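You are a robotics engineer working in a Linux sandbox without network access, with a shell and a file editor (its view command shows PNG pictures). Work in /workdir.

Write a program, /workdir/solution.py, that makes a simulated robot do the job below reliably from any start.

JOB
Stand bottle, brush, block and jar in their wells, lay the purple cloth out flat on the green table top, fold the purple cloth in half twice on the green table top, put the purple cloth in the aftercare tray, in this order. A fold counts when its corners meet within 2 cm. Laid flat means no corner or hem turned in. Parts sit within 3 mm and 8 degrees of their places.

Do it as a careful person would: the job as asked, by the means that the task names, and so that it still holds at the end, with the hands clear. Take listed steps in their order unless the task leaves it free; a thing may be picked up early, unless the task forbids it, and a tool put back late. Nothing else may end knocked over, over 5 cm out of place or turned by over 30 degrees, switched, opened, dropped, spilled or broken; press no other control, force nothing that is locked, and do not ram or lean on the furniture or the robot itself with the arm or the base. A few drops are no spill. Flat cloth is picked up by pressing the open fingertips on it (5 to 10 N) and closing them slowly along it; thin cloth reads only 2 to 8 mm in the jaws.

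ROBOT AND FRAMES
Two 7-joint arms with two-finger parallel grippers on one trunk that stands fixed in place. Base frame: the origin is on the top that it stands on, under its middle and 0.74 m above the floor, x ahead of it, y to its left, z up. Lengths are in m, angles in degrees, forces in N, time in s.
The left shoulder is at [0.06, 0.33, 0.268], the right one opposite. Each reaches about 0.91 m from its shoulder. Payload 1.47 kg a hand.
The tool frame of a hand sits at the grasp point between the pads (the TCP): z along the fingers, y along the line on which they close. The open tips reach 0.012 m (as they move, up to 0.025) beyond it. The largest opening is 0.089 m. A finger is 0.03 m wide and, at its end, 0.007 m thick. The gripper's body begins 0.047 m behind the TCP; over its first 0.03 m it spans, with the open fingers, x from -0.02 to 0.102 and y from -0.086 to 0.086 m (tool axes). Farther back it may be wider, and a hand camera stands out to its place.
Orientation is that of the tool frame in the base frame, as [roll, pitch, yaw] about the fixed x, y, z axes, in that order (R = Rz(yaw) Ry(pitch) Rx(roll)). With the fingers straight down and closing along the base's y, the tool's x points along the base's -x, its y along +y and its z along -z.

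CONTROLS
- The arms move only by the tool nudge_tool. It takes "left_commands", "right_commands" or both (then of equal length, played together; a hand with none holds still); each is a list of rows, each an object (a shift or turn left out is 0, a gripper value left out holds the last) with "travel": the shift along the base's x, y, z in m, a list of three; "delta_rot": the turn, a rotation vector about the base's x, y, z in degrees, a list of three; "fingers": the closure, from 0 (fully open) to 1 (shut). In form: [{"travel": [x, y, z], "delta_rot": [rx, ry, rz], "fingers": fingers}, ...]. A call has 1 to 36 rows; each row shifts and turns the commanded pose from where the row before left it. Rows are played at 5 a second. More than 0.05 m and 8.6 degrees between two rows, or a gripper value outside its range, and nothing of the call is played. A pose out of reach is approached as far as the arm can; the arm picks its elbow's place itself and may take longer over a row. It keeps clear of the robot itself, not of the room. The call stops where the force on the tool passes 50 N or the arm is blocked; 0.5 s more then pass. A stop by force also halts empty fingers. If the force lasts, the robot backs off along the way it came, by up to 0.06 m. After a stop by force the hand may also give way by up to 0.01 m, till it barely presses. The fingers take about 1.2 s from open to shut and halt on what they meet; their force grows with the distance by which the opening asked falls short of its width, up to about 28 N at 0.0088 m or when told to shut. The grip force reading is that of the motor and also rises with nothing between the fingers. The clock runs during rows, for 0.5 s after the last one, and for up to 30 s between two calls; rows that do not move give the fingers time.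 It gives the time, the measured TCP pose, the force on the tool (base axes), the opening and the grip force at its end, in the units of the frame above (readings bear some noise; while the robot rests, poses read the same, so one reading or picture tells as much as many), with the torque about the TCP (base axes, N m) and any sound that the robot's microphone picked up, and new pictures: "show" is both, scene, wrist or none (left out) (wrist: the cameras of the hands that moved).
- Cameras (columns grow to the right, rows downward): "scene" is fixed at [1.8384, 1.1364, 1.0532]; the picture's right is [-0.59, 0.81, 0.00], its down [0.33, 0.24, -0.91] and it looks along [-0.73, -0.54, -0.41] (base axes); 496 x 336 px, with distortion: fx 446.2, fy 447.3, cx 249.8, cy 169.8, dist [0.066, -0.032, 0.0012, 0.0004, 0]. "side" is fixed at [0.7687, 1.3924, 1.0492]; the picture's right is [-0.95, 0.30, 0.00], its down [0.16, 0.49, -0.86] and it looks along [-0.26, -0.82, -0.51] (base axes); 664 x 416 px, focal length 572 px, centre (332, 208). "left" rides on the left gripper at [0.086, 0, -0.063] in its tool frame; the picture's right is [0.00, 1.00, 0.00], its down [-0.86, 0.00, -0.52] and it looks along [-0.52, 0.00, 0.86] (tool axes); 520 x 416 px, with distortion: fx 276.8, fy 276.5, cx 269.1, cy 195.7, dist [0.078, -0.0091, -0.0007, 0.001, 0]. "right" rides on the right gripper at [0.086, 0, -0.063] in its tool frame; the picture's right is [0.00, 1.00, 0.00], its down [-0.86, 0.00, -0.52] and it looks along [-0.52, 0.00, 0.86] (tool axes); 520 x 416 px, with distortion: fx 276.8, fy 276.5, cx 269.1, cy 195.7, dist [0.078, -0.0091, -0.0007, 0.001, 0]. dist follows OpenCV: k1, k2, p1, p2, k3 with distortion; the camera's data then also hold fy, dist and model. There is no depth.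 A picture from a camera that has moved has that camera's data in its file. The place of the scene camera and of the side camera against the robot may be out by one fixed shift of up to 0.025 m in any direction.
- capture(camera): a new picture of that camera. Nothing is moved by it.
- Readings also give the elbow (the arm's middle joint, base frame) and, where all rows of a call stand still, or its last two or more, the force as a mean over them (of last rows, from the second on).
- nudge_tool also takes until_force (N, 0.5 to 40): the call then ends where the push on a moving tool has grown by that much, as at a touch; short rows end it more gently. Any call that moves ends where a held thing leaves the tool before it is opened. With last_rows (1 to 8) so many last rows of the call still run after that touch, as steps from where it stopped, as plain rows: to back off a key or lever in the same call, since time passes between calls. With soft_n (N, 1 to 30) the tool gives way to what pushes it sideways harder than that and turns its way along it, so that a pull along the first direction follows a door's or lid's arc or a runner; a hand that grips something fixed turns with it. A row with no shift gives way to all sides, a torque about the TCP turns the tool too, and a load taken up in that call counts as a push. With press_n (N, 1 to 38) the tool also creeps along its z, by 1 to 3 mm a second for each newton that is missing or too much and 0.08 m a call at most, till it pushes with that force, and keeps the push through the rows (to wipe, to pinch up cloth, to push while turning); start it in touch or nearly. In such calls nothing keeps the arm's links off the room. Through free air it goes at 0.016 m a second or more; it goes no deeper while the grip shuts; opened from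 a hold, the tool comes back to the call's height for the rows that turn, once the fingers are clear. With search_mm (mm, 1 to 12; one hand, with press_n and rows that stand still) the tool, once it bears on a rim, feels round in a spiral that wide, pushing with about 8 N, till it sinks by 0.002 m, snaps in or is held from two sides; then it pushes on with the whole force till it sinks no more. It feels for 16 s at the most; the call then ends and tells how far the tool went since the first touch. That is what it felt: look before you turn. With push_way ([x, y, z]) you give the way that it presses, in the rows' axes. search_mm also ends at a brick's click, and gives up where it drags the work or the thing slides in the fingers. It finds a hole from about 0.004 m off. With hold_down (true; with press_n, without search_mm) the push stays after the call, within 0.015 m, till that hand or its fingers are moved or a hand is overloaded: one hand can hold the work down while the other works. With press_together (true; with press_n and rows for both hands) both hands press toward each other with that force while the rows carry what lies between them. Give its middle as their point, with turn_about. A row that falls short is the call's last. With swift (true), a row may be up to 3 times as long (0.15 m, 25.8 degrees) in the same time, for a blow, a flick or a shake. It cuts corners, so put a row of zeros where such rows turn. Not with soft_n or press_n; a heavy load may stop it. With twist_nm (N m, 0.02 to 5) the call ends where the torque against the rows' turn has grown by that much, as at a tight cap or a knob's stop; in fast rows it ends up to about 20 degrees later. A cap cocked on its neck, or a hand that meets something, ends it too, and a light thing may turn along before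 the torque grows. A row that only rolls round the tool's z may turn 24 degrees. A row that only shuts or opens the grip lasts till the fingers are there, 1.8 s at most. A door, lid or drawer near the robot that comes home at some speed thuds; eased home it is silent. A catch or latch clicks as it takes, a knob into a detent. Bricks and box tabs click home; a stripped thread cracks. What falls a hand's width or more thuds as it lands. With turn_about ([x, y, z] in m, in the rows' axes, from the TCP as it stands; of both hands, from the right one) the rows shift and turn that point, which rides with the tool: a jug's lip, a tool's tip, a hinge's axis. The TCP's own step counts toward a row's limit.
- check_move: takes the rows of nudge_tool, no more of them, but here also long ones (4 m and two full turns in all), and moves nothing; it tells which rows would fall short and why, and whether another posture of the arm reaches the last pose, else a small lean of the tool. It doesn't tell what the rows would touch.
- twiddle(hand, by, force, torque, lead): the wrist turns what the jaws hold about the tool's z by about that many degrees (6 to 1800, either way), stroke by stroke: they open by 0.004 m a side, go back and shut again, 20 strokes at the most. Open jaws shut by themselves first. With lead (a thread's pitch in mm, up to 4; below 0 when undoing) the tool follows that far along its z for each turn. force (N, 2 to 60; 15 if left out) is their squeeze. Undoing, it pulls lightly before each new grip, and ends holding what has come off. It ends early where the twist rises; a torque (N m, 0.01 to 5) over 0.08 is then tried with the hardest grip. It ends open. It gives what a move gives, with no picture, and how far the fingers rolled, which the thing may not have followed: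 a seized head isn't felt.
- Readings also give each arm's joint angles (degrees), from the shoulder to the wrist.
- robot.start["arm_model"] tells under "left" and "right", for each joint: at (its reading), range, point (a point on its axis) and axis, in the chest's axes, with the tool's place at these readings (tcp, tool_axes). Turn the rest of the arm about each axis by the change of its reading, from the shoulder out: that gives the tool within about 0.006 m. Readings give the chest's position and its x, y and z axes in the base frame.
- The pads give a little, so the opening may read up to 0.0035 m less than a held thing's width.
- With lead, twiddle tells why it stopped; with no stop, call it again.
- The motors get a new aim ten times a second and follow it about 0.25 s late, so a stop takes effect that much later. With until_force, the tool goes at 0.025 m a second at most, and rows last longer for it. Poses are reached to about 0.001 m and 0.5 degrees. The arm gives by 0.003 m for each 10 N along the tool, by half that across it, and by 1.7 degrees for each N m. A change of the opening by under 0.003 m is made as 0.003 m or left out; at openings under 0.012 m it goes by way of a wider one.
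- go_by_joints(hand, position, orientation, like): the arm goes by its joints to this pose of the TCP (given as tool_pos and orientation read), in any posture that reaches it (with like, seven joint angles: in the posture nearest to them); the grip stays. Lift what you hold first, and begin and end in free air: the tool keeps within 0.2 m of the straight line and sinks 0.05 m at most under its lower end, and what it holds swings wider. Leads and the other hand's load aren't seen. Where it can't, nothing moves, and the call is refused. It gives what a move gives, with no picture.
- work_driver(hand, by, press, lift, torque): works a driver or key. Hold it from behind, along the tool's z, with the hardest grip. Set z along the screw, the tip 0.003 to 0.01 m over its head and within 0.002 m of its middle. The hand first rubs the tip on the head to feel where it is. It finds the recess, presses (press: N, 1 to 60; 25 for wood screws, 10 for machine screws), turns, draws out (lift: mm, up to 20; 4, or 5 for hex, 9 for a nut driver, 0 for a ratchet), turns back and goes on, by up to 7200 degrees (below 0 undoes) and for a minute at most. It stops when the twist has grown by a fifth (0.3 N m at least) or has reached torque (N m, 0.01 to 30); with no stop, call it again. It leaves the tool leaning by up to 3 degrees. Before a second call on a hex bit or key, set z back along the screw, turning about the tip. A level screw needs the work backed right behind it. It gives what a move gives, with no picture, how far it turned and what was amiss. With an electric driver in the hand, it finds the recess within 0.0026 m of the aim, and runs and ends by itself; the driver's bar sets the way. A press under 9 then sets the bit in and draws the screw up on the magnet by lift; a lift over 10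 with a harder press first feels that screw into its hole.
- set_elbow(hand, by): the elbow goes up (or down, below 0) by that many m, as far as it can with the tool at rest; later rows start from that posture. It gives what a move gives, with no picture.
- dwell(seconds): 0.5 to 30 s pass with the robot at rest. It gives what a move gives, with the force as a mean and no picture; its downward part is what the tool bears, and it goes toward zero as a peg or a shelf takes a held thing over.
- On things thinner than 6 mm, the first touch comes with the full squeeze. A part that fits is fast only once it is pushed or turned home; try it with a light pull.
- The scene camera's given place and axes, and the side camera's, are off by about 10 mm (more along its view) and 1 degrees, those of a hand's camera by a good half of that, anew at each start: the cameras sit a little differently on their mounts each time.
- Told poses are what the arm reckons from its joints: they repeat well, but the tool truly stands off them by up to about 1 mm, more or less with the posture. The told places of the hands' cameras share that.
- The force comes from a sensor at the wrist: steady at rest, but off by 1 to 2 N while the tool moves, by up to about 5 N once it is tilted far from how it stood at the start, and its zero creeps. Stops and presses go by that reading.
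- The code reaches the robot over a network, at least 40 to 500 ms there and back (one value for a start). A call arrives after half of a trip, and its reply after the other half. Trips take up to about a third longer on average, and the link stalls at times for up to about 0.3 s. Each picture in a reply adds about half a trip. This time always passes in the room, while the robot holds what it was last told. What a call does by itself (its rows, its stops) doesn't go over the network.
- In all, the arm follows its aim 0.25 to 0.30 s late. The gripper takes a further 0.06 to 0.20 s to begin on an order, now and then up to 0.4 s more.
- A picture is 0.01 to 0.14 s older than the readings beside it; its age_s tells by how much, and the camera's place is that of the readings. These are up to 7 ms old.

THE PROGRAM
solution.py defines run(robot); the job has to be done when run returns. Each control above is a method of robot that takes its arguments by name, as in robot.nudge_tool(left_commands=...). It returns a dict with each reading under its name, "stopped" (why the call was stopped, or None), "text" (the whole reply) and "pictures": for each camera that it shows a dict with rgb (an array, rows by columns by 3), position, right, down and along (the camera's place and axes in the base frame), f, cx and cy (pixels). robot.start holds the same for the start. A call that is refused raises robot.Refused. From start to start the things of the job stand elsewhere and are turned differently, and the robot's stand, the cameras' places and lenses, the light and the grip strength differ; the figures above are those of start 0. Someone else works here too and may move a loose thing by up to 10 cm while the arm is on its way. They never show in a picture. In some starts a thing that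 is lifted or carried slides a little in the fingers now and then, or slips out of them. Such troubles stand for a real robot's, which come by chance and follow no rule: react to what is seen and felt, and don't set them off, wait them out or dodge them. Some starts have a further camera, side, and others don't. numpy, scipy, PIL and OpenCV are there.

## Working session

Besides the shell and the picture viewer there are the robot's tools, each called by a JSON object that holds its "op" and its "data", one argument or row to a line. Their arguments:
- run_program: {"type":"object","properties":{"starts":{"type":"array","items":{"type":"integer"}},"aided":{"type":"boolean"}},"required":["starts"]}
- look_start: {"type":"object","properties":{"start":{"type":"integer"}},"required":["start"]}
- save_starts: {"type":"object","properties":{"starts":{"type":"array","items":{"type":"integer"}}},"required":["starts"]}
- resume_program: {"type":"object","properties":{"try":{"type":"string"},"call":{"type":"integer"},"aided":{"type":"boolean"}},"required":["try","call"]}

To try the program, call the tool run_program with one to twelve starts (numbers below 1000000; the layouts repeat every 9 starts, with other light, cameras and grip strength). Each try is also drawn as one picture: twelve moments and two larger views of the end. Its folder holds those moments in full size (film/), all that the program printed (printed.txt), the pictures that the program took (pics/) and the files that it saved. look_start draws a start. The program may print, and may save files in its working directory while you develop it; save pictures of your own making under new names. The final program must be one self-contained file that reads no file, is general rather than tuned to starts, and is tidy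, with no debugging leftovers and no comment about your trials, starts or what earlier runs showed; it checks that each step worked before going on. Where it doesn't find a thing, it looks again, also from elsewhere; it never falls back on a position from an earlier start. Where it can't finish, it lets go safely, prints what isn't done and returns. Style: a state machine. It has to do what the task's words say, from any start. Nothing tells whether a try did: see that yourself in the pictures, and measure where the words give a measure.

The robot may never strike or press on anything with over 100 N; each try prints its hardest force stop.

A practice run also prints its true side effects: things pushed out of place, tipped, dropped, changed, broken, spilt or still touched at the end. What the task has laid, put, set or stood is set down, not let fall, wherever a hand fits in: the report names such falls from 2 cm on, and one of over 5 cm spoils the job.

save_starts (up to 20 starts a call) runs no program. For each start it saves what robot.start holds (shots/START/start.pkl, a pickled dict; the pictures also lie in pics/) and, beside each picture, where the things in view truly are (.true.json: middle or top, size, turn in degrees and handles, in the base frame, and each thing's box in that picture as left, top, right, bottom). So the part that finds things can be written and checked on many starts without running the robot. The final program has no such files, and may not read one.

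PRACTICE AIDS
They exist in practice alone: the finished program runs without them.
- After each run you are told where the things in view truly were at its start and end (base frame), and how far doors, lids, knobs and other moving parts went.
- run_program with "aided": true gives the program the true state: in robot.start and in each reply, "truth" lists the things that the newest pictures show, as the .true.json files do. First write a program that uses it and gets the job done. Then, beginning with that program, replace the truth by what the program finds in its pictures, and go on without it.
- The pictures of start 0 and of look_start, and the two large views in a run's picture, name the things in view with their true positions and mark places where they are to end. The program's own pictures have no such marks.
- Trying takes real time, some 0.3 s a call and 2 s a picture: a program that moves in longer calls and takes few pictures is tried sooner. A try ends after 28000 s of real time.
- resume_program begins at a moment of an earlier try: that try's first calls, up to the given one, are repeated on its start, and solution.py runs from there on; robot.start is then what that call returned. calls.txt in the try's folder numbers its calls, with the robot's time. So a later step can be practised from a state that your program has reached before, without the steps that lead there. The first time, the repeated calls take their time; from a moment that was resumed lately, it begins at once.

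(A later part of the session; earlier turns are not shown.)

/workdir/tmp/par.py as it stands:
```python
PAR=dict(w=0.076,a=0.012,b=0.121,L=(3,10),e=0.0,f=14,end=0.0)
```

View /workdir/tmp/a.png

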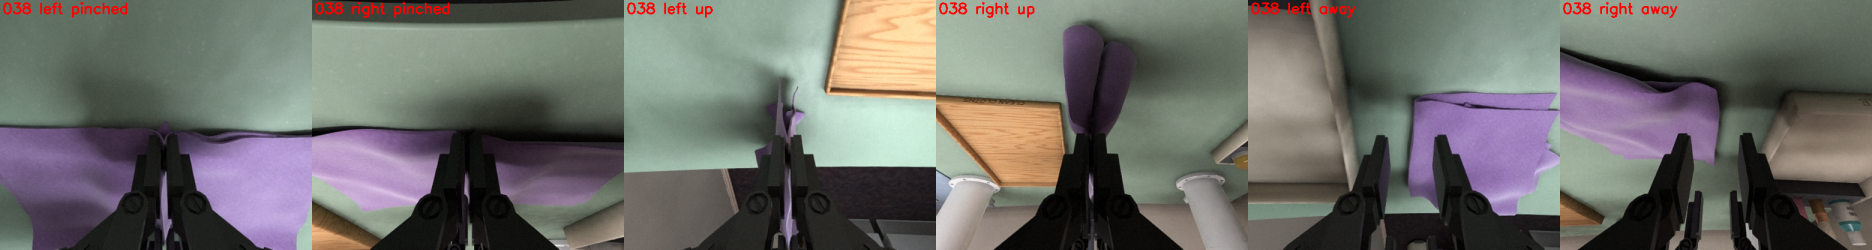

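```bash
cd /workdir && ls && wc -l src/*.py dev/*.py && cat src/a_head.py src/b_arm.py
```

```text
dev
pics
runs
shots
solution.py
src
start0
summ.py
tmp
  121 src/a_head.py
  144 src/b_arm.py
  200 src/c_rig.py
   45 src/d_view.py
   36 src/e_things.py
   98 src/f_plan.py
   30 dev/base0.py
    4 dev/build.py
   25 dev/cam0.py
   88 dev/clothlib.py
   32 dev/kin0.py
   27 dev/log.py
   13 dev/mont.py
    7 dev/off.py
   13 dev/sheet.py
   20 dev/t_c1.py
   33 dev/t_c2.py
    7 dev/t_c3.py
   26 dev/t_c4.py
   18 dev/t_c5.py
   19 dev/t_c6.py
   35 dev/t_c7.py
   22 dev/t_f1.py
   23 dev/t_f2.py
   21 dev/t_f3.py
   28 dev/t_f4.py
   37 dev/t_f5.py
   28 dev/t_g1.py
   20 dev/t_p1.py
   33 dev/t_parts.py
    8 dev/truth.py
   15 dev/zoom.py
 1276 total
"""Stand four parts in their wells, lay the cloth flat, fold it twice and put it in the tray.

The job is a state machine (class Job).  Every state looks with the hand cameras,
acts, and names the next state; a step is left only after a picture has confirmed it.
Lengths are in metres, angles in degrees, positions in the robot's base frame.
"""
import itertools
from dataclasses import dataclass, field, replace

import cv2
import numpy as np
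from scipy import ndimage, optimize
from scipy.spatial.transform import Rotation

UP = np.array([0.0, 0.0, 1.0])
HANDS = ("left", "right")

# The fixed room.
TABLE_X = (-0.17, 0.54)
TABLE_Y = (-0.52, 0.375)
BACK_WALL_X = -0.185
SIDE_WALL_Y = -0.53
MAST_RADIUS = 0.07
COLUMN_RADIUS = 0.048

# The gripper.
MAX_OPENING = 0.0888


class Trouble(Exception):
    """A step did not go as planned; the state machine decides what follows."""


# ---------------------------------------------------------------- geometry

def turn(axis, degrees):
    return Rotation.from_rotvec(np.asarray(axis, float) * degrees, degrees=True).as_matrix()


def heading(degrees):
    return np.array([np.cos(np.radians(degrees)), np.sin(np.radians(degrees)), 0.0])


def bearing(vector):
    return float(np.degrees(np.arctan2(vector[1], vector[0])))


def wrap(degrees, period=360.0):
    return (degrees + period / 2) % period - period / 2


def unit(vector):
    return vector / np.maximum(np.linalg.norm(vector, axis=-1, keepdims=True), 1e-12)


def at_height(point, z):
    return np.array([point[0], point[1], z], float)


def hand_axes(yaw, tilt=0.0):
    """Fingers down.  The camera faces along `yaw`; `tilt` leans the wrist the same way."""
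    return turn(UP, yaw) @ turn((0, 1, 0), tilt) @ np.diag([-1.0, 1.0, -1.0])


@dataclass(frozen=True, eq=False)
class Pose:
    p: np.ndarray
    R: np.ndarray

    def shifted(self, by):
        return Pose(self.p + by, self.R)

    def raised(self, dz):
        return self.shifted(dz * UP)

    def apply(self, points):
        return np.asarray(points) @ self.R.T + self.p

    def local(self, points):
        return (np.asarray(points) - self.p) @ self.R

    def __matmul__(self, other):
        return Pose(self.apply(other.p), self.R @ other.R)

    def inverse(self):
        return Pose(-self.p @ self.R, self.R.T)

    def turn_to(self, other):
        return Rotation.from_matrix(other.R @ self.R.T).as_rotvec(degrees=True)

    def toward(self, other, share):
        return Pose(self.p + share * (other.p - self.p), turn(self.turn_to(other), share) @ self.R)


def sample_path(poses, step=0.02, step_turn=6.0):
    """The poses after the first on a polyline, at most a step apart."""
    samples = []
    for a, b in zip(poses, poses[1:]):
        size = max(np.linalg.norm(b.p - a.p) / step, np.linalg.norm(a.turn_to(b)) / step_turn)
        count = max(1, int(np.ceil(size)))
        samples += [a.toward(b, (k + 1) / count) for k in range(count)]
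    return samples


@dataclass(frozen=True, eq=False)
class Box:
    """An obstacle: a box with rounded upright edges, standing on the origin of its pose."""
    pose: Pose
    size: tuple
    rounding: float = 0.0

    def distance(self, points):
        half = np.array(self.size) / 2
        over = np.abs(self.pose.local(points) - half[2] * UP) - half
        flat = over[..., :2] + self.rounding
        side = (np.linalg.norm(np.maximum(flat, 0), axis=-1) + np.minimum(flat.max(-1), 0)
                - self.rounding)
        both = np.stack([side, over[..., 2]], -1)
        return np.linalg.norm(np.maximum(both, 0), axis=-1) + np.minimum(both.max(-1), 0)


# ---------------------------------------------------------------- the arms' shape and joints

def tip_reach(opening):
    """How far the fingertips stand beyond the TCP; the linkage swings on an arc."""
    return np.sqrt(0.0547 ** 2 - (opening / 2 - 0.0095) ** 2) - 0.030


def block_points(xs, ys, zs):
    return np.array(list(itertools.product(xs, ys, zs)), float)


def finger_points(opening):
    """Points on the fingers, in the tool frame."""
    half, tip = opening / 2, tip_reach(opening)
    across = np.linspace(-0.015, 0.015, 5)
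    one = np.vstack([
        block_points(across, (half, half + 0.007), (tip,)),
        block_points(across, (half, half + 0.014), tip - np.array([0.01, 0.02, 0.03, 0.04]))])
    return np.vstack([one, one * (1, -1, 1)])


def housing_points(opening):
    """Points on the knuckles, the gripper's body and its camera, in the tool frame."""
    half, tip = opening / 2, tip_reach(opening)
    knuckle = np.linspace((0, half + 0.018, tip - 0.045), (0, 0.056 + 0.7 * half, tip - 0.075), 4)
    knuckles = [(knuckle + (x, 0, 0)) * (1, side, 1) for x in (-0.01, 0.01) for side in (-1, 1)]
    return np.vstack(knuckles + [
        block_points((-0.027, 0, 0.027), np.linspace(-0.052, 0.052, 6), (-0.047,)),
        block_points((-0.035, 0.035), (-0.05, 0, 0.05), (-0.09, -0.14)),
        block_points((-0.058,), (-0.018, 0, 0.018), (-0.08, -0.125)),
        block_points((0.075, 0.093), (-0.02, 0, 0.02), (-0.055,)),
        block_points((0.11,), (-0.02, 0, 0.02), (-0.08,))])


def hand_clearance(poses, opening, obstacles):
    """The least gap between the hand at these poses and the obstacles, table and side wall."""
    fingers = np.vstack([pose.apply(finger_points(opening)) for pose in poses])
    housing = np.vstack([pose.apply(housing_points(opening)) for pose in poses])
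    points = np.vstack([fingers, housing])
    gaps = [housing[:, 2].min(), points[:, 1].min() - SIDE_WALL_Y]
    return min(gaps + [box.distance(points).min() for box in obstacles])


class Arm:
    """Forward and inverse kinematics and clearances; all methods take batches of postures."""

    RADII = np.array([0.07, 0.07, 0.07, 0.08, 0.055, 0.05, 0.05, 0.055, 0.045, 0.045,
                      0.055, 0.045, 0.03, 0.02, 0.02, 0.025])
    HAND_BALLS = np.array([[0, 0, -0.11], [0, 0, -0.05], [0.09, 0, -0.075],
                           [0, 0.055, -0.055], [0, -0.055, -0.055], [0, 0, 0]])
    FOREARM = 5

    def __init__(self, model, chest):
        self.rest = np.array(model["at"], float)
        self.range = np.array(model["range"], float)
        self.points = chest.apply(model["point"])
        self.axes = unit(np.array(model["axis"], float) @ chest.R.T)
        tool = Rotation.from_matrix(np.array(model["tool_axes"], float).T).as_matrix()
        self.tool = chest @ Pose(np.array(model["tcp"], float), tool)
        self.cross = np.array([np.cross(np.eye(3), axis) for axis in self.axes])
        self.shoulder = self.points[0]

    def forward(self, q):
        """TCP positions, tool axes, and each joint's point and axis."""
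        angles = np.radians(q - self.rest)[..., None, None]
        R, t = np.tile(np.eye(3), (len(q), 1, 1)), np.zeros((len(q), 3))
        points, axes = [], []
        for i, K in enumerate(self.cross):
            points.append(R @ self.points[i] + t)
            axes.append(R @ self.axes[i])
            R = R @ (np.eye(3) + np.sin(angles[:, i]) * K + (1 - np.cos(angles[:, i])) * (K @ K))
            t = points[-1] - R @ self.points[i]
        return R @ self.tool.p + t, R @ self.tool.R, np.stack(points, 1), np.stack(axes, 1)

    def step(self, q, goal):
        """The least joint motion toward the goal, and how far off the goal was."""
        p, R, points, axes = self.forward(q)
        twist = Rotation.from_matrix(goal.R @ R.transpose(0, 2, 1)).as_rotvec()
        error = np.concatenate([goal.p - p, twist], 1)
        J = np.concatenate([np.cross(axes, p[:, None] - points), axes], 2)
        gram = J.transpose(0, 2, 1) @ J + 1e-5 * np.eye(6)
        dq = np.degrees(J @ np.linalg.solve(gram, error[..., None]))[..., 0]
        dq *= np.minimum(1, 25 / np.maximum(np.abs(dq).max(1, keepdims=True), 1e-9))
        return q + dq, np.linalg.norm(error, axis=1)

    def follow(self, q, poses):
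        """The postures that the controller passes along the poses, and which paths hold."""
        path, held = [q], np.ones(len(q), bool)
        for pose in poses:
            for _ in range(3):
                q, error = self.step(q, pose)
            held &= (error < 0.002) & (np.abs(q - path[-1]).max(1) < 25)
            path.append(q)
        return np.stack(path, 1), held

    def postures(self, goal, count=120):
        """A spread of postures that reach the goal, with the wrist bent either way."""
        low, high = np.array([[-120, -70, -120, 60, -170, -90, -170],
                              [120, 70, 120, 175, 170, 120, 170]])
        q = np.random.default_rng(0).uniform(low, high, (count, 7))
        for _ in range(40):
            q, error = self.step(q, goal)
        q = wrap(q[error < 1e-4] - self.range.mean(1)) + self.range.mean(1)
        return q[(self.slack(q) > 0) & (np.abs(q[:, 5]) > 10)]

    def slack(self, q):
        return np.minimum(q - self.range[:, 0], self.range[:, 1] - q).min(-1)

    def balls(self, q):
        """Centres of the balls (radii in RADII) that cover the arm from shoulder to fingertips."""
        p, R, points, axes = self.forward(q)
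        shoulder, upper, elbow, wrist, flange = (points[:, i] for i in (0, 2, 3, 4, 6))
        reach = np.sum((wrist - elbow) * axes[:, 4], 1, keepdims=True) * axes[:, 4]
        arm = [shoulder, (shoulder + upper) / 2, (upper + elbow) / 2, elbow, wrist - 0.8 * reach,
               wrist - 0.5 * reach, wrist - 0.25 * reach, wrist, flange + 0.07 * -R[:, :, 2], flange]
        hand = p[:, None] + self.HAND_BALLS @ R.transpose(0, 2, 1)
        return np.concatenate([np.stack(arm, 1), hand], 1)

    def margin(self, q, other=None):
        """The least gap to walls, mast, own column and the other arm's balls, or to a joint's end.

        Five degrees of joint travel count as a centimetre.  The hand's own gap to the side
        wall and to things on the table is left to hand_clearance.
        """
        flat = q.reshape(-1, 7)
        c, r = self.balls(flat), self.RADII
        links = slice(0, len(r) - len(self.HAND_BALLS))
        far = slice(self.FOREARM + 1, None)
        own = c[:, far] - self.shoulder
        gaps = [c[..., 0] - r - BACK_WALL_X,
                c[:, links, 1] - r[links] - SIDE_WALL_Y,
                c[:, links, 2] - r[links] - 0.08,
                np.linalg.norm(c[..., :2], axis=-1) - r - MAST_RADIUS + 0.03,
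                np.linalg.norm(own, axis=-1) - r[far] - r[0],
                np.linalg.norm(np.where(UP, np.maximum(own, 0), own), axis=-1) - r[far] - COLUMN_RADIUS,
                0.002 * self.slack(flat)[:, None],
                0.002 * (flat[:, 3:4] - 25)]
        if other is not None:
            other = np.broadcast_to(other, q.shape[:-1] + other.shape[-2:]).reshape(len(flat), -1, 3)
            apart = np.linalg.norm(c[:, :, None] - other[:, None], axis=-1)
            gaps.append((apart - r[:, None] - r).min(2))
        return np.concatenate(gaps, 1).min(1).reshape(q.shape[:-1])
```

```bash
cd /workdir && cat src/c_rig.py src/d_view.py src/e_things.py src/f_plan.py
```

```text
# ---------------------------------------------------------------- driving the robot

class Rig:
    """The robot with its commanded poses, and moves that are checked before they are made."""

    SAFE_MARGIN = 0.02
    HIGH = 0.17

    def __init__(self, robot):
        self.robot = robot
        self.reading = robot.start
        chest = Pose(np.array(robot.start["chest position"], float),
                     np.array(robot.start["chest axes"], float).T)
        self.arms = {h: Arm(robot.start["arm_model"][h], chest) for h in HANDS}
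        self.aim = {h: self.pose(h) for h in HANDS}
        self.pressed = dict.fromkeys(HANDS, False)
        self.mount = {h: np.zeros(6) for h in HANDS}

    def pose(self, hand):
        axes = Rotation.from_euler("xyz", self.reading[hand + "_orientation"], degrees=True)
        return Pose(np.array(self.reading[hand + "_tool_pos"], float), axes.as_matrix())

    def joints(self, hand):
        return np.array([self.reading[hand + "_joint angles"]], float)

    def opening(self, hand):
        return float(self.reading[hand + "_grip_width"])

    def force(self, hand):
        return np.array(self.reading[hand + "_force"], float)

    def other_balls(self, hand):
        other = HANDS[1 - HANDS.index(hand)]
        return self.arms[other].balls(self.joints(other))[0]

    def look(self, hand):
        picture = self.robot.capture(camera=hand)["pictures"][hand]
        return View(picture, self.mount[hand], self.pose(hand), self.opening(hand))

    def play(self, rows, **options):
        """Play rows, given for each hand; return why the robot stopped early, if it did."""
        length = max(map(len, rows.values()))
        for first in range(0, length, 36):
            chunk = {h: (r + [{}] * length)[first:min(first + 36, length)] for h, r in rows.items()}
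            self.reading = self.robot.nudge_tool(
                **{h + "_commands": r for h, r in chunk.items()}, **options)
            for hand, played in chunk.items():
                aim = self.aim[hand]
                for row in played:
                    aim = Pose(aim.p + row.get("travel", 0), turn(row.get("delta_rot", 0 * UP), 1) @ aim.R)
                now = self.pose(hand)
                astray = np.linalg.norm(aim.p - now.p) > 0.008 or np.linalg.norm(aim.turn_to(now)) > 3
                pressing = bool(self.reading["stopped"]) or "press_n" in options
                self.aim[hand] = now if pressing or astray or self.pressed[hand] else aim
                self.pressed[hand] = pressing
            if self.reading["stopped"]:
                return self.reading["stopped"]
        return None

    def rows(self, paths, speed):
        """Rows that take the hands through their waypoints in step, easing in and out."""
        paths = {h: [self.aim[h]] + list(path) for h, path in paths.items()}
        legs = len(next(iter(paths.values()))) - 1
        rows = {h: [] for h in paths}
        for leg in range(legs):
            shifts = {h: path[leg + 1].p - path[leg].p for h, path in paths.items()}
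            turns = {h: path[leg].turn_to(path[leg + 1]) for h, path in paths.items()}
            size = max(max(np.linalg.norm(shifts[h]) / (speed / 5), np.linalg.norm(turns[h]) / 8)
                       for h in paths)
            shares = [1.0] * max(1, int(np.ceil(size)))
            if size > 1 and leg == 0:
                shares = [0.4] + shares
            if size > 1 and leg == legs - 1:
                shares = shares + [0.4]
            for share in np.array(shares) / sum(shares):
                for h in paths:
                    rows[h].append({"travel": (shifts[h] * share).tolist(),
                                    "delta_rot": (turns[h] * share).tolist()})
        return rows

    def move(self, paths, speed=0.2, openings=None, rest=0, **options):
        """Move along waypoints; a stop that was not asked for is Trouble."""
        rows = self.rows(paths, speed)
        for hand, opening in (openings or {}).items():
            rows[hand][0]["fingers"] = closure(opening)
        stop = self.play({h: r + [{}] * rest for h, r in rows.items()}, **options)
        if stop and "until_force" not in options:
            raise Trouble(stop)
        return stop

    def grip(self, openings, steps=1, rest=2, **options):
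        """Bring the fingers to these openings, in even steps."""
        rows = {h: [{"fingers": closure(w)} for w in np.linspace(self.opening(h), goal, steps + 1)[1:]]
                + [{}] * rest for h, goal in openings.items()}
        return self.play(rows, **options)

    def margin_along(self, hand, q, poses):
        """For each starting posture, the arm's least margin along the poses."""
        arm = self.arms[hand]
        path, held = arm.follow(q, sample_path(poses))
        return np.where(held, arm.margin(path, self.other_balls(hand)).min(1), -1.0)

    def best_posture(self, hand, poses):
        """The posture at the first pose from which the others are best followed, and its margin."""
        arm, now = self.arms[hand], self.joints(hand)
        continued, held = arm.follow(now, sample_path([self.aim[hand], poses[0]]))
        q = np.vstack([continued[held, -1], arm.postures(poses[0])])
        if not len(q):
            return None, -1.0
        margins = self.margin_along(hand, q, poses)
        merit = np.minimum(margins, 1.5 * self.SAFE_MARGIN) - 2e-5 * np.linalg.norm(q - now, axis=1)
        return q[merit.argmax()], float(margins[merit.argmax()])

    def best_pair(self, paths):
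        """Postures at the paths' starts that let both arms follow them in step, and their margin."""
        counts = np.max([[len(sample_path([a, b])) for a, b in zip(p, p[1:])] for p in paths.values()], 0)
        choices = {}
        for hand, poses in paths.items():
            arm, now = self.arms[hand], self.joints(hand)
            continued, held = arm.follow(now, sample_path([self.aim[hand], poses[0]]))
            q = np.vstack([continued[held, -1], arm.postures(poses[0])])
            if not len(q):
                return None, -1.0
            steps = [a.toward(b, (k + 1) / n) for a, b, n in zip(poses, poses[1:], counts) for k in range(n)]
            path, held = arm.follow(q, steps)
            margins = np.where(held, arm.margin(path).min(1), -1.0)
            effort = 2e-5 * np.linalg.norm(q - now, axis=1)
            order = np.argsort(effort - np.minimum(margins, 1.5 * self.SAFE_MARGIN))[:12]
            choices[hand] = [(q[i], margins[i], effort[i], arm.balls(path[i])) for i in order]
        rated = []
        for left, right in itertools.product(choices["left"], choices["right"]):
            apart = np.linalg.norm(left[3][:, :, None] - right[3][:, None], axis=-1)
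            margin = min(left[1], right[1], (apart - Arm.RADII[:, None] - Arm.RADII).min())
            merit = min(margin, 1.5 * self.SAFE_MARGIN) - left[2] - right[2]
            rated.append((merit, {"left": left[0], "right": right[0]}, margin))
        return max(rated, key=lambda entry: entry[0])[1:]

    def travel(self, hand, goal, then=(), opening=None, obstacles=(), posture=None):
        """Take an empty hand through free air to a pose from which `then` can be followed."""
        start = self.aim[hand]
        width = max(self.opening(hand), opening or 0)
        high = [start.raised(max(0, self.HIGH - start.p[2])), goal.raised(max(0, self.HIGH - goal.p[2]))]
        openings = None if opening is None else {hand: opening}
        if posture is None:
            posture, margin = self.best_posture(hand, [high[1], goal, *then])
        else:
            margin = self.margin_along(hand, posture[None], [high[1], goal, *then])[0]
        if margin < 0:
            raise Trouble(f"the {hand} arm has no clear posture there")
        here = self.arms[hand].margin(self.joints(hand), self.other_balls(hand))[0]
        needed = min(self.SAFE_MARGIN, margin - 0.003, here - 0.003)
        room = min(0.015, hand_clearance([start, goal], width, obstacles) - 0.002)
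        for route in ([goal], high + [goal]):
            if (hand_clearance(sample_path([start, *route]), width, obstacles) > room
                    and self.margin_along(hand, self.joints(hand), [start, *route, *then])[0] > needed):
                return self.move({hand: route}, openings=openings, rest=1)
        if start.p[2] < self.HIGH - 0.005:
            self.move({hand: high[:1]})
        self.swing(hand, high[1], posture)
        return self.move({hand: [goal]}, openings=openings, rest=1)

    def swing(self, hand, goal, posture):
        """Change posture by the joints, through an open posture where the direct way is tight."""
        arm, now = self.arms[hand], self.joints(hand)[0]

        def room(*postures):
            q = np.vstack([np.linspace(a, b, 16) for a, b in zip(postures, postures[1:])])
            p, R = arm.forward(q[2:-2])[:2]
            gap = hand_clearance(list(map(Pose, p, R)), self.opening(hand), [])
            return min(arm.margin(q[2:-2], self.other_balls(hand)).min(), gap, p[:, 2].min() - 0.12, 0.015)

        routes = [[posture]]
        if room(now, posture) < 0.015:
            stand = np.array([0.36, 0.75 * arm.shoulder[1], 0.25])
            routes += [[q, posture] for yaw in (0, 90, 180, 270)
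                       for q in arm.postures(Pose(stand, hand_axes(yaw)), 30)]
        routes.sort(key=lambda r: 1e-6 * np.abs(np.diff([now, *r], axis=0)).sum() - room(now, *r))
        for route in routes[:6]:
            try:
                for q in route:
                    p, R = arm.forward(q[None])[:2]
                    self.by_joints(hand, goal if q is posture else Pose(p[0], R[0]), q)
                return
            except self.robot.Refused:
                continue
        raise Trouble(f"the {hand} arm cannot change its posture")

    def by_joints(self, hand, goal, posture):
        angles = Rotation.from_matrix(goal.R).as_euler("xyz", degrees=True)
        self.reading = self.robot.go_by_joints(
            hand=hand, position=goal.p.tolist(), orientation=angles.tolist(), like=posture.tolist())
        self.aim[hand] = self.pose(hand)
        if self.reading["stopped"]:
            raise Trouble(self.reading["stopped"])


def closure(opening):
    return float(np.clip(1 - opening / MAX_OPENING, 0, 1))


# ---------------------------------------------------------------- pictures

class View:
    """A hand camera's picture.  `mount` corrects the camera's told place; it is shared and refined."""

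    def __init__(self, picture, mount, tool, opening):
        self.rgb = np.asarray(picture["rgb"])
        axes = np.array([picture["right"], picture["down"], picture["along"]], float).T
        self.told = Pose(np.array(picture["position"], float), Rotation.from_matrix(axes).as_matrix())
        self.mount, self.tool, self.opening = mount, tool, opening
        self.focal = np.array([picture["f"], picture.get("fy", picture["f"])], float)
        self.centre = np.array([picture["cx"], picture["cy"]], float)
        self.lens = np.array(picture.get("dist", [0.0] * 5), float)

    @property
    def pose(self):
        return self.told @ Pose(self.mount[:3], turn(self.mount[3:], 1))

    def project(self, points):
        local = self.pose.local(points)
        depth = np.maximum(local[..., 2], 1e-3)
        x, y = np.clip(local[..., 0] / depth, -2, 2), np.clip(local[..., 1] / depth, -2, 2)
        k1, k2, p1, p2, k3 = self.lens
        r2 = x * x + y * y
        near = np.minimum(r2, 2.0)
        gain = 1 + near * (k1 + near * (k2 + near * k3))
        bent = np.stack([x * gain + 2 * p1 * x * y + p2 * (r2 + 2 * x * x),
                         y * gain + p1 * (r2 + 2 * y * y) + 2 * p2 * x * y], -1)
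        return bent * self.focal + self.centre

    def on_plane(self, pixels, z):
        """Where the rays through these pixels meet the level plane at height z."""
        matrix = np.array([[self.focal[0], 0, self.centre[0]], [0, self.focal[1], self.centre[1]], UP])
        flat = cv2.undistortPoints(np.asarray(pixels, float).reshape(-1, 1, 2), matrix, self.lens)[:, 0]
        rays = np.c_[flat, np.ones(len(flat))] @ self.pose.R.T
        return self.pose.p + rays * ((z - self.pose.p[2]) / np.minimum(rays[:, 2], -1e-3))[:, None]


def camera_over(point, height, yaw, tilt=31.0):
    """The hand pose that puts the camera `height` above the table, looking at the point."""
    R = hand_axes(yaw, tilt)
    along = R @ unit(np.array([-0.52, 0, 0.86]))
    return Pose(at_height(point, 0) + along * height / along[2] - R @ (0.086, 0, -0.063), R)


# ---------------------------------------------------------------- the things of the job

@dataclass(frozen=True, eq=False)
class Part:
    """A part; its frame has the origin in the middle of its foot and z along its axis."""
    name: str
    size: tuple
    round: bool
    well_y: float
    grip_from: float

    @property
    def corners(self):
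        x, y, z = self.size
        return block_points((-x / 2, 0, x / 2), (-y / 2, 0, y / 2), np.linspace(0, z, 4))

    def box(self, pose):
        return Box(pose, self.size, self.size[0] / 2 if self.round else 0.0)

    def seat(self, tray):
        return tray @ Pose(np.array([WELLS_X, self.well_y, TRAY_FLOOR]), np.eye(3))


PARTS = (
    Part("bottle", (0.03, 0.03, 0.079), True, -0.0675, 0.031),
    Part("brush", (0.022, 0.022, 0.076), True, -0.025, 0.036),
    Part("block", (0.03, 0.016, 0.06), False, 0.0123, 0.031),
    Part("jar", (0.041, 0.041, 0.042), True, 0.0615, 0.0275),
)

# The aftercare tray; its x axis points from the wells to the cloth's compartment.
TRAY_SIZE = (0.256, 0.192, 0.028)
TRAY_FLOOR = 0.004
WELLS_X = -0.0915


# ---------------------------------------------------------------- planning a part's transfer

@dataclass(frozen=True, eq=False)
class Transfer:
    """How the right hand takes a part from `pick` to `place`."""
    pick: Pose
    place: Pose
    width: float
    way: list = field(default_factory=list)
    posture: np.ndarray = None

    @property
    def hover(self):
        return self.pick.raised(0.065)


def grasp_on(part, yaw, tilt):
    """The hand's pose on an upright part, in the part's frame, and the part's width there."""
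    R = hand_axes(yaw, tilt)
    width = part.size[1] if abs(R[1, 1]) > 0.5 else part.size[0]
    fingertip = finger_points(width)[:5].mean(0) * UP
    lowest = (finger_points(width) @ R.T)[:, 2].min()
    pad = R @ (fingertip - 0.008 * UP)
    return Pose(np.array([-pad[0], -pad[1], part.grip_from - lowest]), R), width


def carrying_way(start, end, grasp, part, width, obstacles):
    """Waypoints from above one place to above another: low where there is room, else over the top."""
    def raised_to(pose, foot_z):
        return pose.raised(foot_z - (pose @ grasp.inverse()).apply(part.corners)[:, 2].min())

    def room(way):
        poses = sample_path(way)
        load = np.vstack([(pose @ grasp.inverse()).apply(part.corners) for pose in poses])
        return min([hand_clearance(poses, width, obstacles)] + [b.distance(load).min() for b in obstacles])

    first, last = raised_to(start, 0.04), raised_to(end, 0.04)
    enough = min(0.01, room([first, first]) - 0.001, room([last, last]) - 0.001)
    middle = first.toward(last, 0.5)
    ways = [[first, last]] + [[first, middle.shifted(reach * heading(angle)), last]
                              for reach in (0.05, 0.1) for angle in range(0, 360, 45)]
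    over = [raised_to(start, 0.095), raised_to(end, 0.095)]
    return next((way for way in ways if room(way) > enough), [first, *over, last])


def plan_transfer(rig, part, pose, goal, obstacles):
    """Choose a grasp and an arm posture that suit both where the part stands and its well."""
    options = []
    yaws = range(0, 360, 15 if part.round else 90)
    for yaw, tilt in itertools.product(yaws, (0, -15, 15, -30, 30, 42)):
        grasp, width = grasp_on(part, yaw, tilt)
        place = goal @ grasp
        place_gap = hand_clearance([place, place.raised(0.03)], width + 0.008, obstacles)
        if place_gap < 0.002:
            continue
        for spin in (0, -20, 20, -45, 45, -70, 70, -90, 90) if part.round else (0,):
            facing = Pose(pose.p, turn(UP, spin) @ goal.R) if part.round else pose
            if not part.round and facing.R[:, 0] @ goal.R[:, 0] < 0:
                facing = Pose(pose.p, turn(UP, 180) @ pose.R)
            pick = facing @ grasp
            pick_gap = hand_clearance([pick, pick.raised(0.03)], width + 0.016, obstacles)
            if pick_gap > 0.002:
                cost = (abs(tilt + 3) / 30 + abs(spin) / 120 + 60 * max(0, 0.014 - pick_gap)
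                        + 150 * max(0, 0.012 - place_gap) + abs(wrap(yaw - 240)) / 400)
                options.append((cost, grasp, Transfer(pick, place, width)))
    return choose_transfer(rig, part, options, obstacles)


def choose_transfer(rig, part, options, obstacles):
    """The cheapest option that the arm can carry out with a margin."""
    arm, known, best = rig.arms["right"], {}, (np.inf, None)

    def margin_at(pose):
        key = (*pose.p.round(3), *pose.R.round(1).ravel())
        if key not in known:
            known[key] = np.max(arm.margin(arm.postures(pose, 60)), initial=-1.0)
        return known[key]

    for cost, grasp, option in sorted(options, key=lambda entry: entry[0]):
        if cost > best[0] - 0.3:
            break
        if any(cost + tightness(margin_at(pose)) > best[0] - 0.3 for pose in (option.place, option.pick)):
            continue
        way = carrying_way(option.pick, option.place, grasp, part, option.width, obstacles)
        above = option.hover.raised(max(0, rig.HIGH - option.hover.p[2]))
        posture, margin = rig.best_posture(
            "right", [above, option.pick, *way, option.place, option.place.raised(0.1)])
        if cost + tightness(margin) < best[0]:
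            best = cost + tightness(margin), replace(option, way=way, posture=posture)
    if best[1] is None:
        raise Trouble(f"no clear way to move the {part.name}")
    return best[1]


def tightness(margin):
    return np.inf if margin < 0.002 else 100 * max(0.0, 0.025 - margin)
```

```bash
cd /workdir && cat dev/clothlib.py dev/truth.py dev/log.py dev/b.sh dev/multi.sh
```

```text
def cl(robot):
    t=tr_get(robot.truth,'purple cloth')
    return np.array(t['own_corners'])
def show(robot,rig,tag,*hands):
    robot.tag=tag
    for h in hands:
        if h in HANDS: rig.look(h)
        else: robot.capture(camera=h)
    t=tr_get(robot.truth,'purple cloth')
    log('CLOTH',tag,{k:v for k,v in t.items() if k not in('name','corners','box')} if t else None)
def tip_pose(p,h,yaw,tilt=0,w=0.0):
    R=hand_axes(yaw,tilt)
    return Pose(at_height(p,h)-R[:,2]*tip_reach(w)+UP*0.015*abs(np.sin(np.radians(tilt))),R)
def pinch(rig,hand,inward,w=0.03,f=7,steps=8):
    f0=rig.force(hand)
    rig.move({hand:[rig.aim[hand].raised(-0.06)]},0.025,until_force=5)
    for _ in range(8):
        rig.play({hand:[{}]*3},press_n=f)
        if (rig.force(hand)-f0)[2]>0.65*f: break
    rows=[{'fingers':closure(x),'travel':(inward*w/2/steps).tolist()} for x in np.linspace(w,0,steps+1)[1:]]
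    rig.play({hand:rows+[{}]},press_n=f)
def overview(robot,rig,tag,pt=(0.36,-0.13),h=0.36):
    rig.travel('left',Pose(np.array([0.42,0.2,0.2]),hand_axes(180)),opening=0.088)
    rig.travel('right',camera_over(pt,h,180,15),opening=0.088)
    show(robot,rig,tag,'right')
def tension(rig,axis):
    r=rig.reading
    return (np.array(r['right_mean force'])-np.array(r['left_mean force']))@axis/2
def pinch2(rig,inward,w=0.02,f=7,steps=6,share=0.5):
    """inward: dict hand->unit vector"""
    for hand in inward:
        f0=rig.force(hand)
        rig.move({hand:[rig.aim[hand].raised(-0.06)]},0.025,until_force=5)
        for _ in range(8):
            rig.play({hand:[{}]*3},press_n=f)
            if (rig.force(hand)-f0)[2]>0.65*f: break
        rows=[{'fingers':closure(x),'travel':(inward[hand]*w*share/steps).tolist()} for x in np.linspace(w,0,steps+1)[1:]]
        rig.play({hand:rows+[{}]},press_n=f)
        rig.move({hand:[rig.aim[hand].raised(0.006)]},0.05)
def release(rig,outward,w=0.02,steps=3,share=0.5):
    rig.play({h:[{'fingers':closure(x),'travel':(o*w*share/steps).tolist()} for x in np.linspace(0,w,steps+1)[1:]]+[{}]*2 for h,o in outward.items()})
def tip(pose,w=0): return pose.p+pose.R[:,2]*tip_reach(w)
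def plan_pair(rig,A,B,yawsA,yawsB,way):
    best=None
    for ha,hb in (('left','right'),('right','left')):
        for ya in yawsA:
            for yb in yawsB:
                P={ha:[tip_pose(a,a[2],ya+da,0) for a,b,da,db in way],hb:[tip_pose(b,b[2],yb+db,0) for a,b,da,db in way]}
                q,m=rig.best_pair(P)
                if q is None: continue
                merit=min(m,0.03)-2e-5*sum(np.linalg.norm(q[h]-rig.joints(h)[0]) for h in HANDS)
                if best is None or merit>best[0]: best=(merit,m,q,P,ha,hb)
    log('pair',best[1],best[2],best[4]);return best[2:]
def spread(rig,outward,w=0.03,steps=5,share=0.5,f=3):
    rig.play({h:[{}]*2+[{'fingers':closure(x),'travel':(o*w*share/steps).tolist()} for x in np.linspace(0,w,steps+1)[1:]]+[{}] for h,o in outward.items()},press_n=f)
def barp(c,b,s,roll=0,yl=180,yr=180):
    out={}
    for h,k,yaw in (('left',-1,yl),('right',1,yr)):
        R=turn(heading(b),-roll)@hand_axes(b+yaw)
        out[h]=Pose(np.array(c,float)+k*s/2*heading(b)-R[:,2]*0.0255,R)
    return out
def bar2(c,b,s,lean,first='left',roll=0):
    out={}
    for h,k,yaw in ((first,-1,0),(HANDS[1-HANDS.index(first)],1,180)):
        R=turn(heading(b),-roll)@hand_axes(b+yaw,-lean)
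        out[h]=Pose(np.array(c,float)+k*s/2*heading(b)-R[:,2]*0.0255+UP*0.015*np.sin(np.radians(lean)),R)
    return out
def pinch3(rig,inward,w=0.036,f=7,steps=8,share=0.5):
    f0={h:rig.force(h) for h in inward}
    for hand in inward:
        rig.move({hand:[rig.aim[hand].raised(-0.06)]},0.025,until_force=5)
    for _ in range(8):
        rig.play({h:[{}]*3 for h in inward},press_n=f)
        if all((rig.force(h)-f0[h])[2]>0.65*f for h in inward): break
    rig.play({h:[{'fingers':closure(x),'travel':(inward[h]*w*share/steps).tolist()} for x in np.linspace(w,0,steps+1)[1:]]+[{}] for h in inward},press_n=f)
    rig.move({h:[rig.aim[h].raised(0.006)] for h in inward},0.05)
def spreadof(robot):
    C=cl(robot);D=np.linalg.norm(C[:,None]-C,axis=-1);return D.max().round(4)
def pinch4(rig,inward,W,f=7,steps=8,share=0.5,end=0):
    f0={h:rig.force(h) for h in inward}
    for hand in inward:
        rig.move({hand:[rig.aim[hand].raised(-0.06)]},0.025,until_force=5)
    for _ in range(8):
        rig.play({h:[{}]*3 for h in inward},press_n=f)
        if all((rig.force(h)-f0[h])[2]>0.65*f for h in inward): break
    rig.play({h:[{'fingers':closure(x),'travel':(inward[h]*W[h]*share/steps).tolist()} for x in np.linspace(W[h],end,steps+1)[1:]]+[{}] for h in inward},press_n=f)
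    rig.move({h:[rig.aim[h].raised(0.006+0.0002*f)] for h in inward},0.05)
    log('GRIP',[(rig.opening(h),rig.reading[h+'_grip_force']) for h in inward])
NAMES={'bottle':'chain wash bottle','brush':'chain brush','block':'buffing block','jar':'polish jar'}
def tr_get(truth,name):
    for t in truth:
        if t['name']==name and 'centre' in t: return t
def tr_pose(truth,name):
    t=tr_get(truth,NAMES.get(name,name))
    if t is None: return None
    return Pose(np.array([*t['centre'][:2],t['foot_top_z'][0]]),turn(UP,t['yaw']-90))
import pickle,time,sys
LOG=open('log.txt','w')
def log(*a):
    print(*a,file=LOG);LOG.flush()
class Logged:
    def __init__(s,robot):
        s._r=robot;s.start=dict(robot.start);s.Refused=robot.Refused;s.truth=robot.start.get('truth');s.n=0;s.last=robot.start;s.tag=''
        if 'arm_model' not in s.start:
            s.start['arm_model']=pickle.load(open('/workdir/shots/0/start.pkl','rb'))['arm_model']
    def __getattr__(s,name):
        def call(**k):
            s.n+=1
            try: r=getattr(s._r,name)(**k)
            except s.Refused as e:
                log('  REFUSED',name,e); raise
            s.truth=r.get('truth') or s.truth
            if 'time_s' in r: s.last=r
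            if name=='capture':
                pickle.dump(dict(pic=r['pictures'][k['camera']],cam=k['camera'],truth=s.truth,last={a:b for a,b in s.last.items() if a not in('pictures','text')},tag=s.tag,n=s.n),open('v%03d_%s.pkl'%(s.n,k['camera']),'wb'))
                log('  #%d capture'%s.n,k['camera'],s.tag)
            elif name=='check_move': log('  check',r['text'][:300])
            else:
                hs=[k['hand']] if 'hand' in k else [h for h in HANDS if h+'_commands' in k]
                o={a:b for a,b in k.items() if a not in('left_commands','right_commands','position','orientation','hand','like')}
                log('  #%d %.0fs %s'%(s.n,r['time_s'],name[:5]),o or '',*['%s p%s F%s w%.4f q%s'%(h[0],r[h+'_tool_pos'],r[h+'_force'],r[h+'_grip_width'],[round(x) for x in r[h+'_joint angles']]) for h in hs],('STOP '+r['stopped'].split(';')[0]) if r['stopped'] else '',r['text'].split('time_s')[0].strip() if not r['stopped'] else '',*[l for l in r['text'].split('\n') if 'sound' in l or 'heard' in l])
            return r
        return call
#!/bin/bash
# b.sh test 'PARAMS'
cd /workdir; echo "PAR=dict($2)" > tmp/par.py; python3 dev/build.py tmp/par.py dev/log.py dev/truth.py dev/clothlib.py dev/t_$1.py
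#!/bin/bash
# multi.sh N grep cols scale: logs of the last N runs and one sheet
cd /workdir; date; R=$(ls -d runs/* | tail -$1); for r in $R; do echo == $r; cat $r/log.txt | grep -E "${2:-.}" | sed 's/ q\[[^]]*\]//g; s/STOP.*//' | cut -c1-230; done
python3 - $3 $4 $R <<'P'
import sys,glob,pickle,cv2,numpy as np
sys.path.insert(0,'/workdir/dev')
from mont import mont
ims=[]
for d in sys.argv[3:]:
  for f in sorted(glob.glob(d+'/v*.pkl')):
    v=pickle.load(open(f,'rb'))
    if v['tag']=='start': continue
    im=np.ascontiguousarray(v['pic']['rgb'][...,::-1])[:416,:520].copy();cv2.putText(im,'%s %s %s'%(d[5:8],v['cam'],v['tag']),(4,22),0,0.8,(0,0,255),2);ims.append(im)
mont(ims,int(sys.argv[1]),'/workdir/tmp/a.png',float(sys.argv[2]))
P
```

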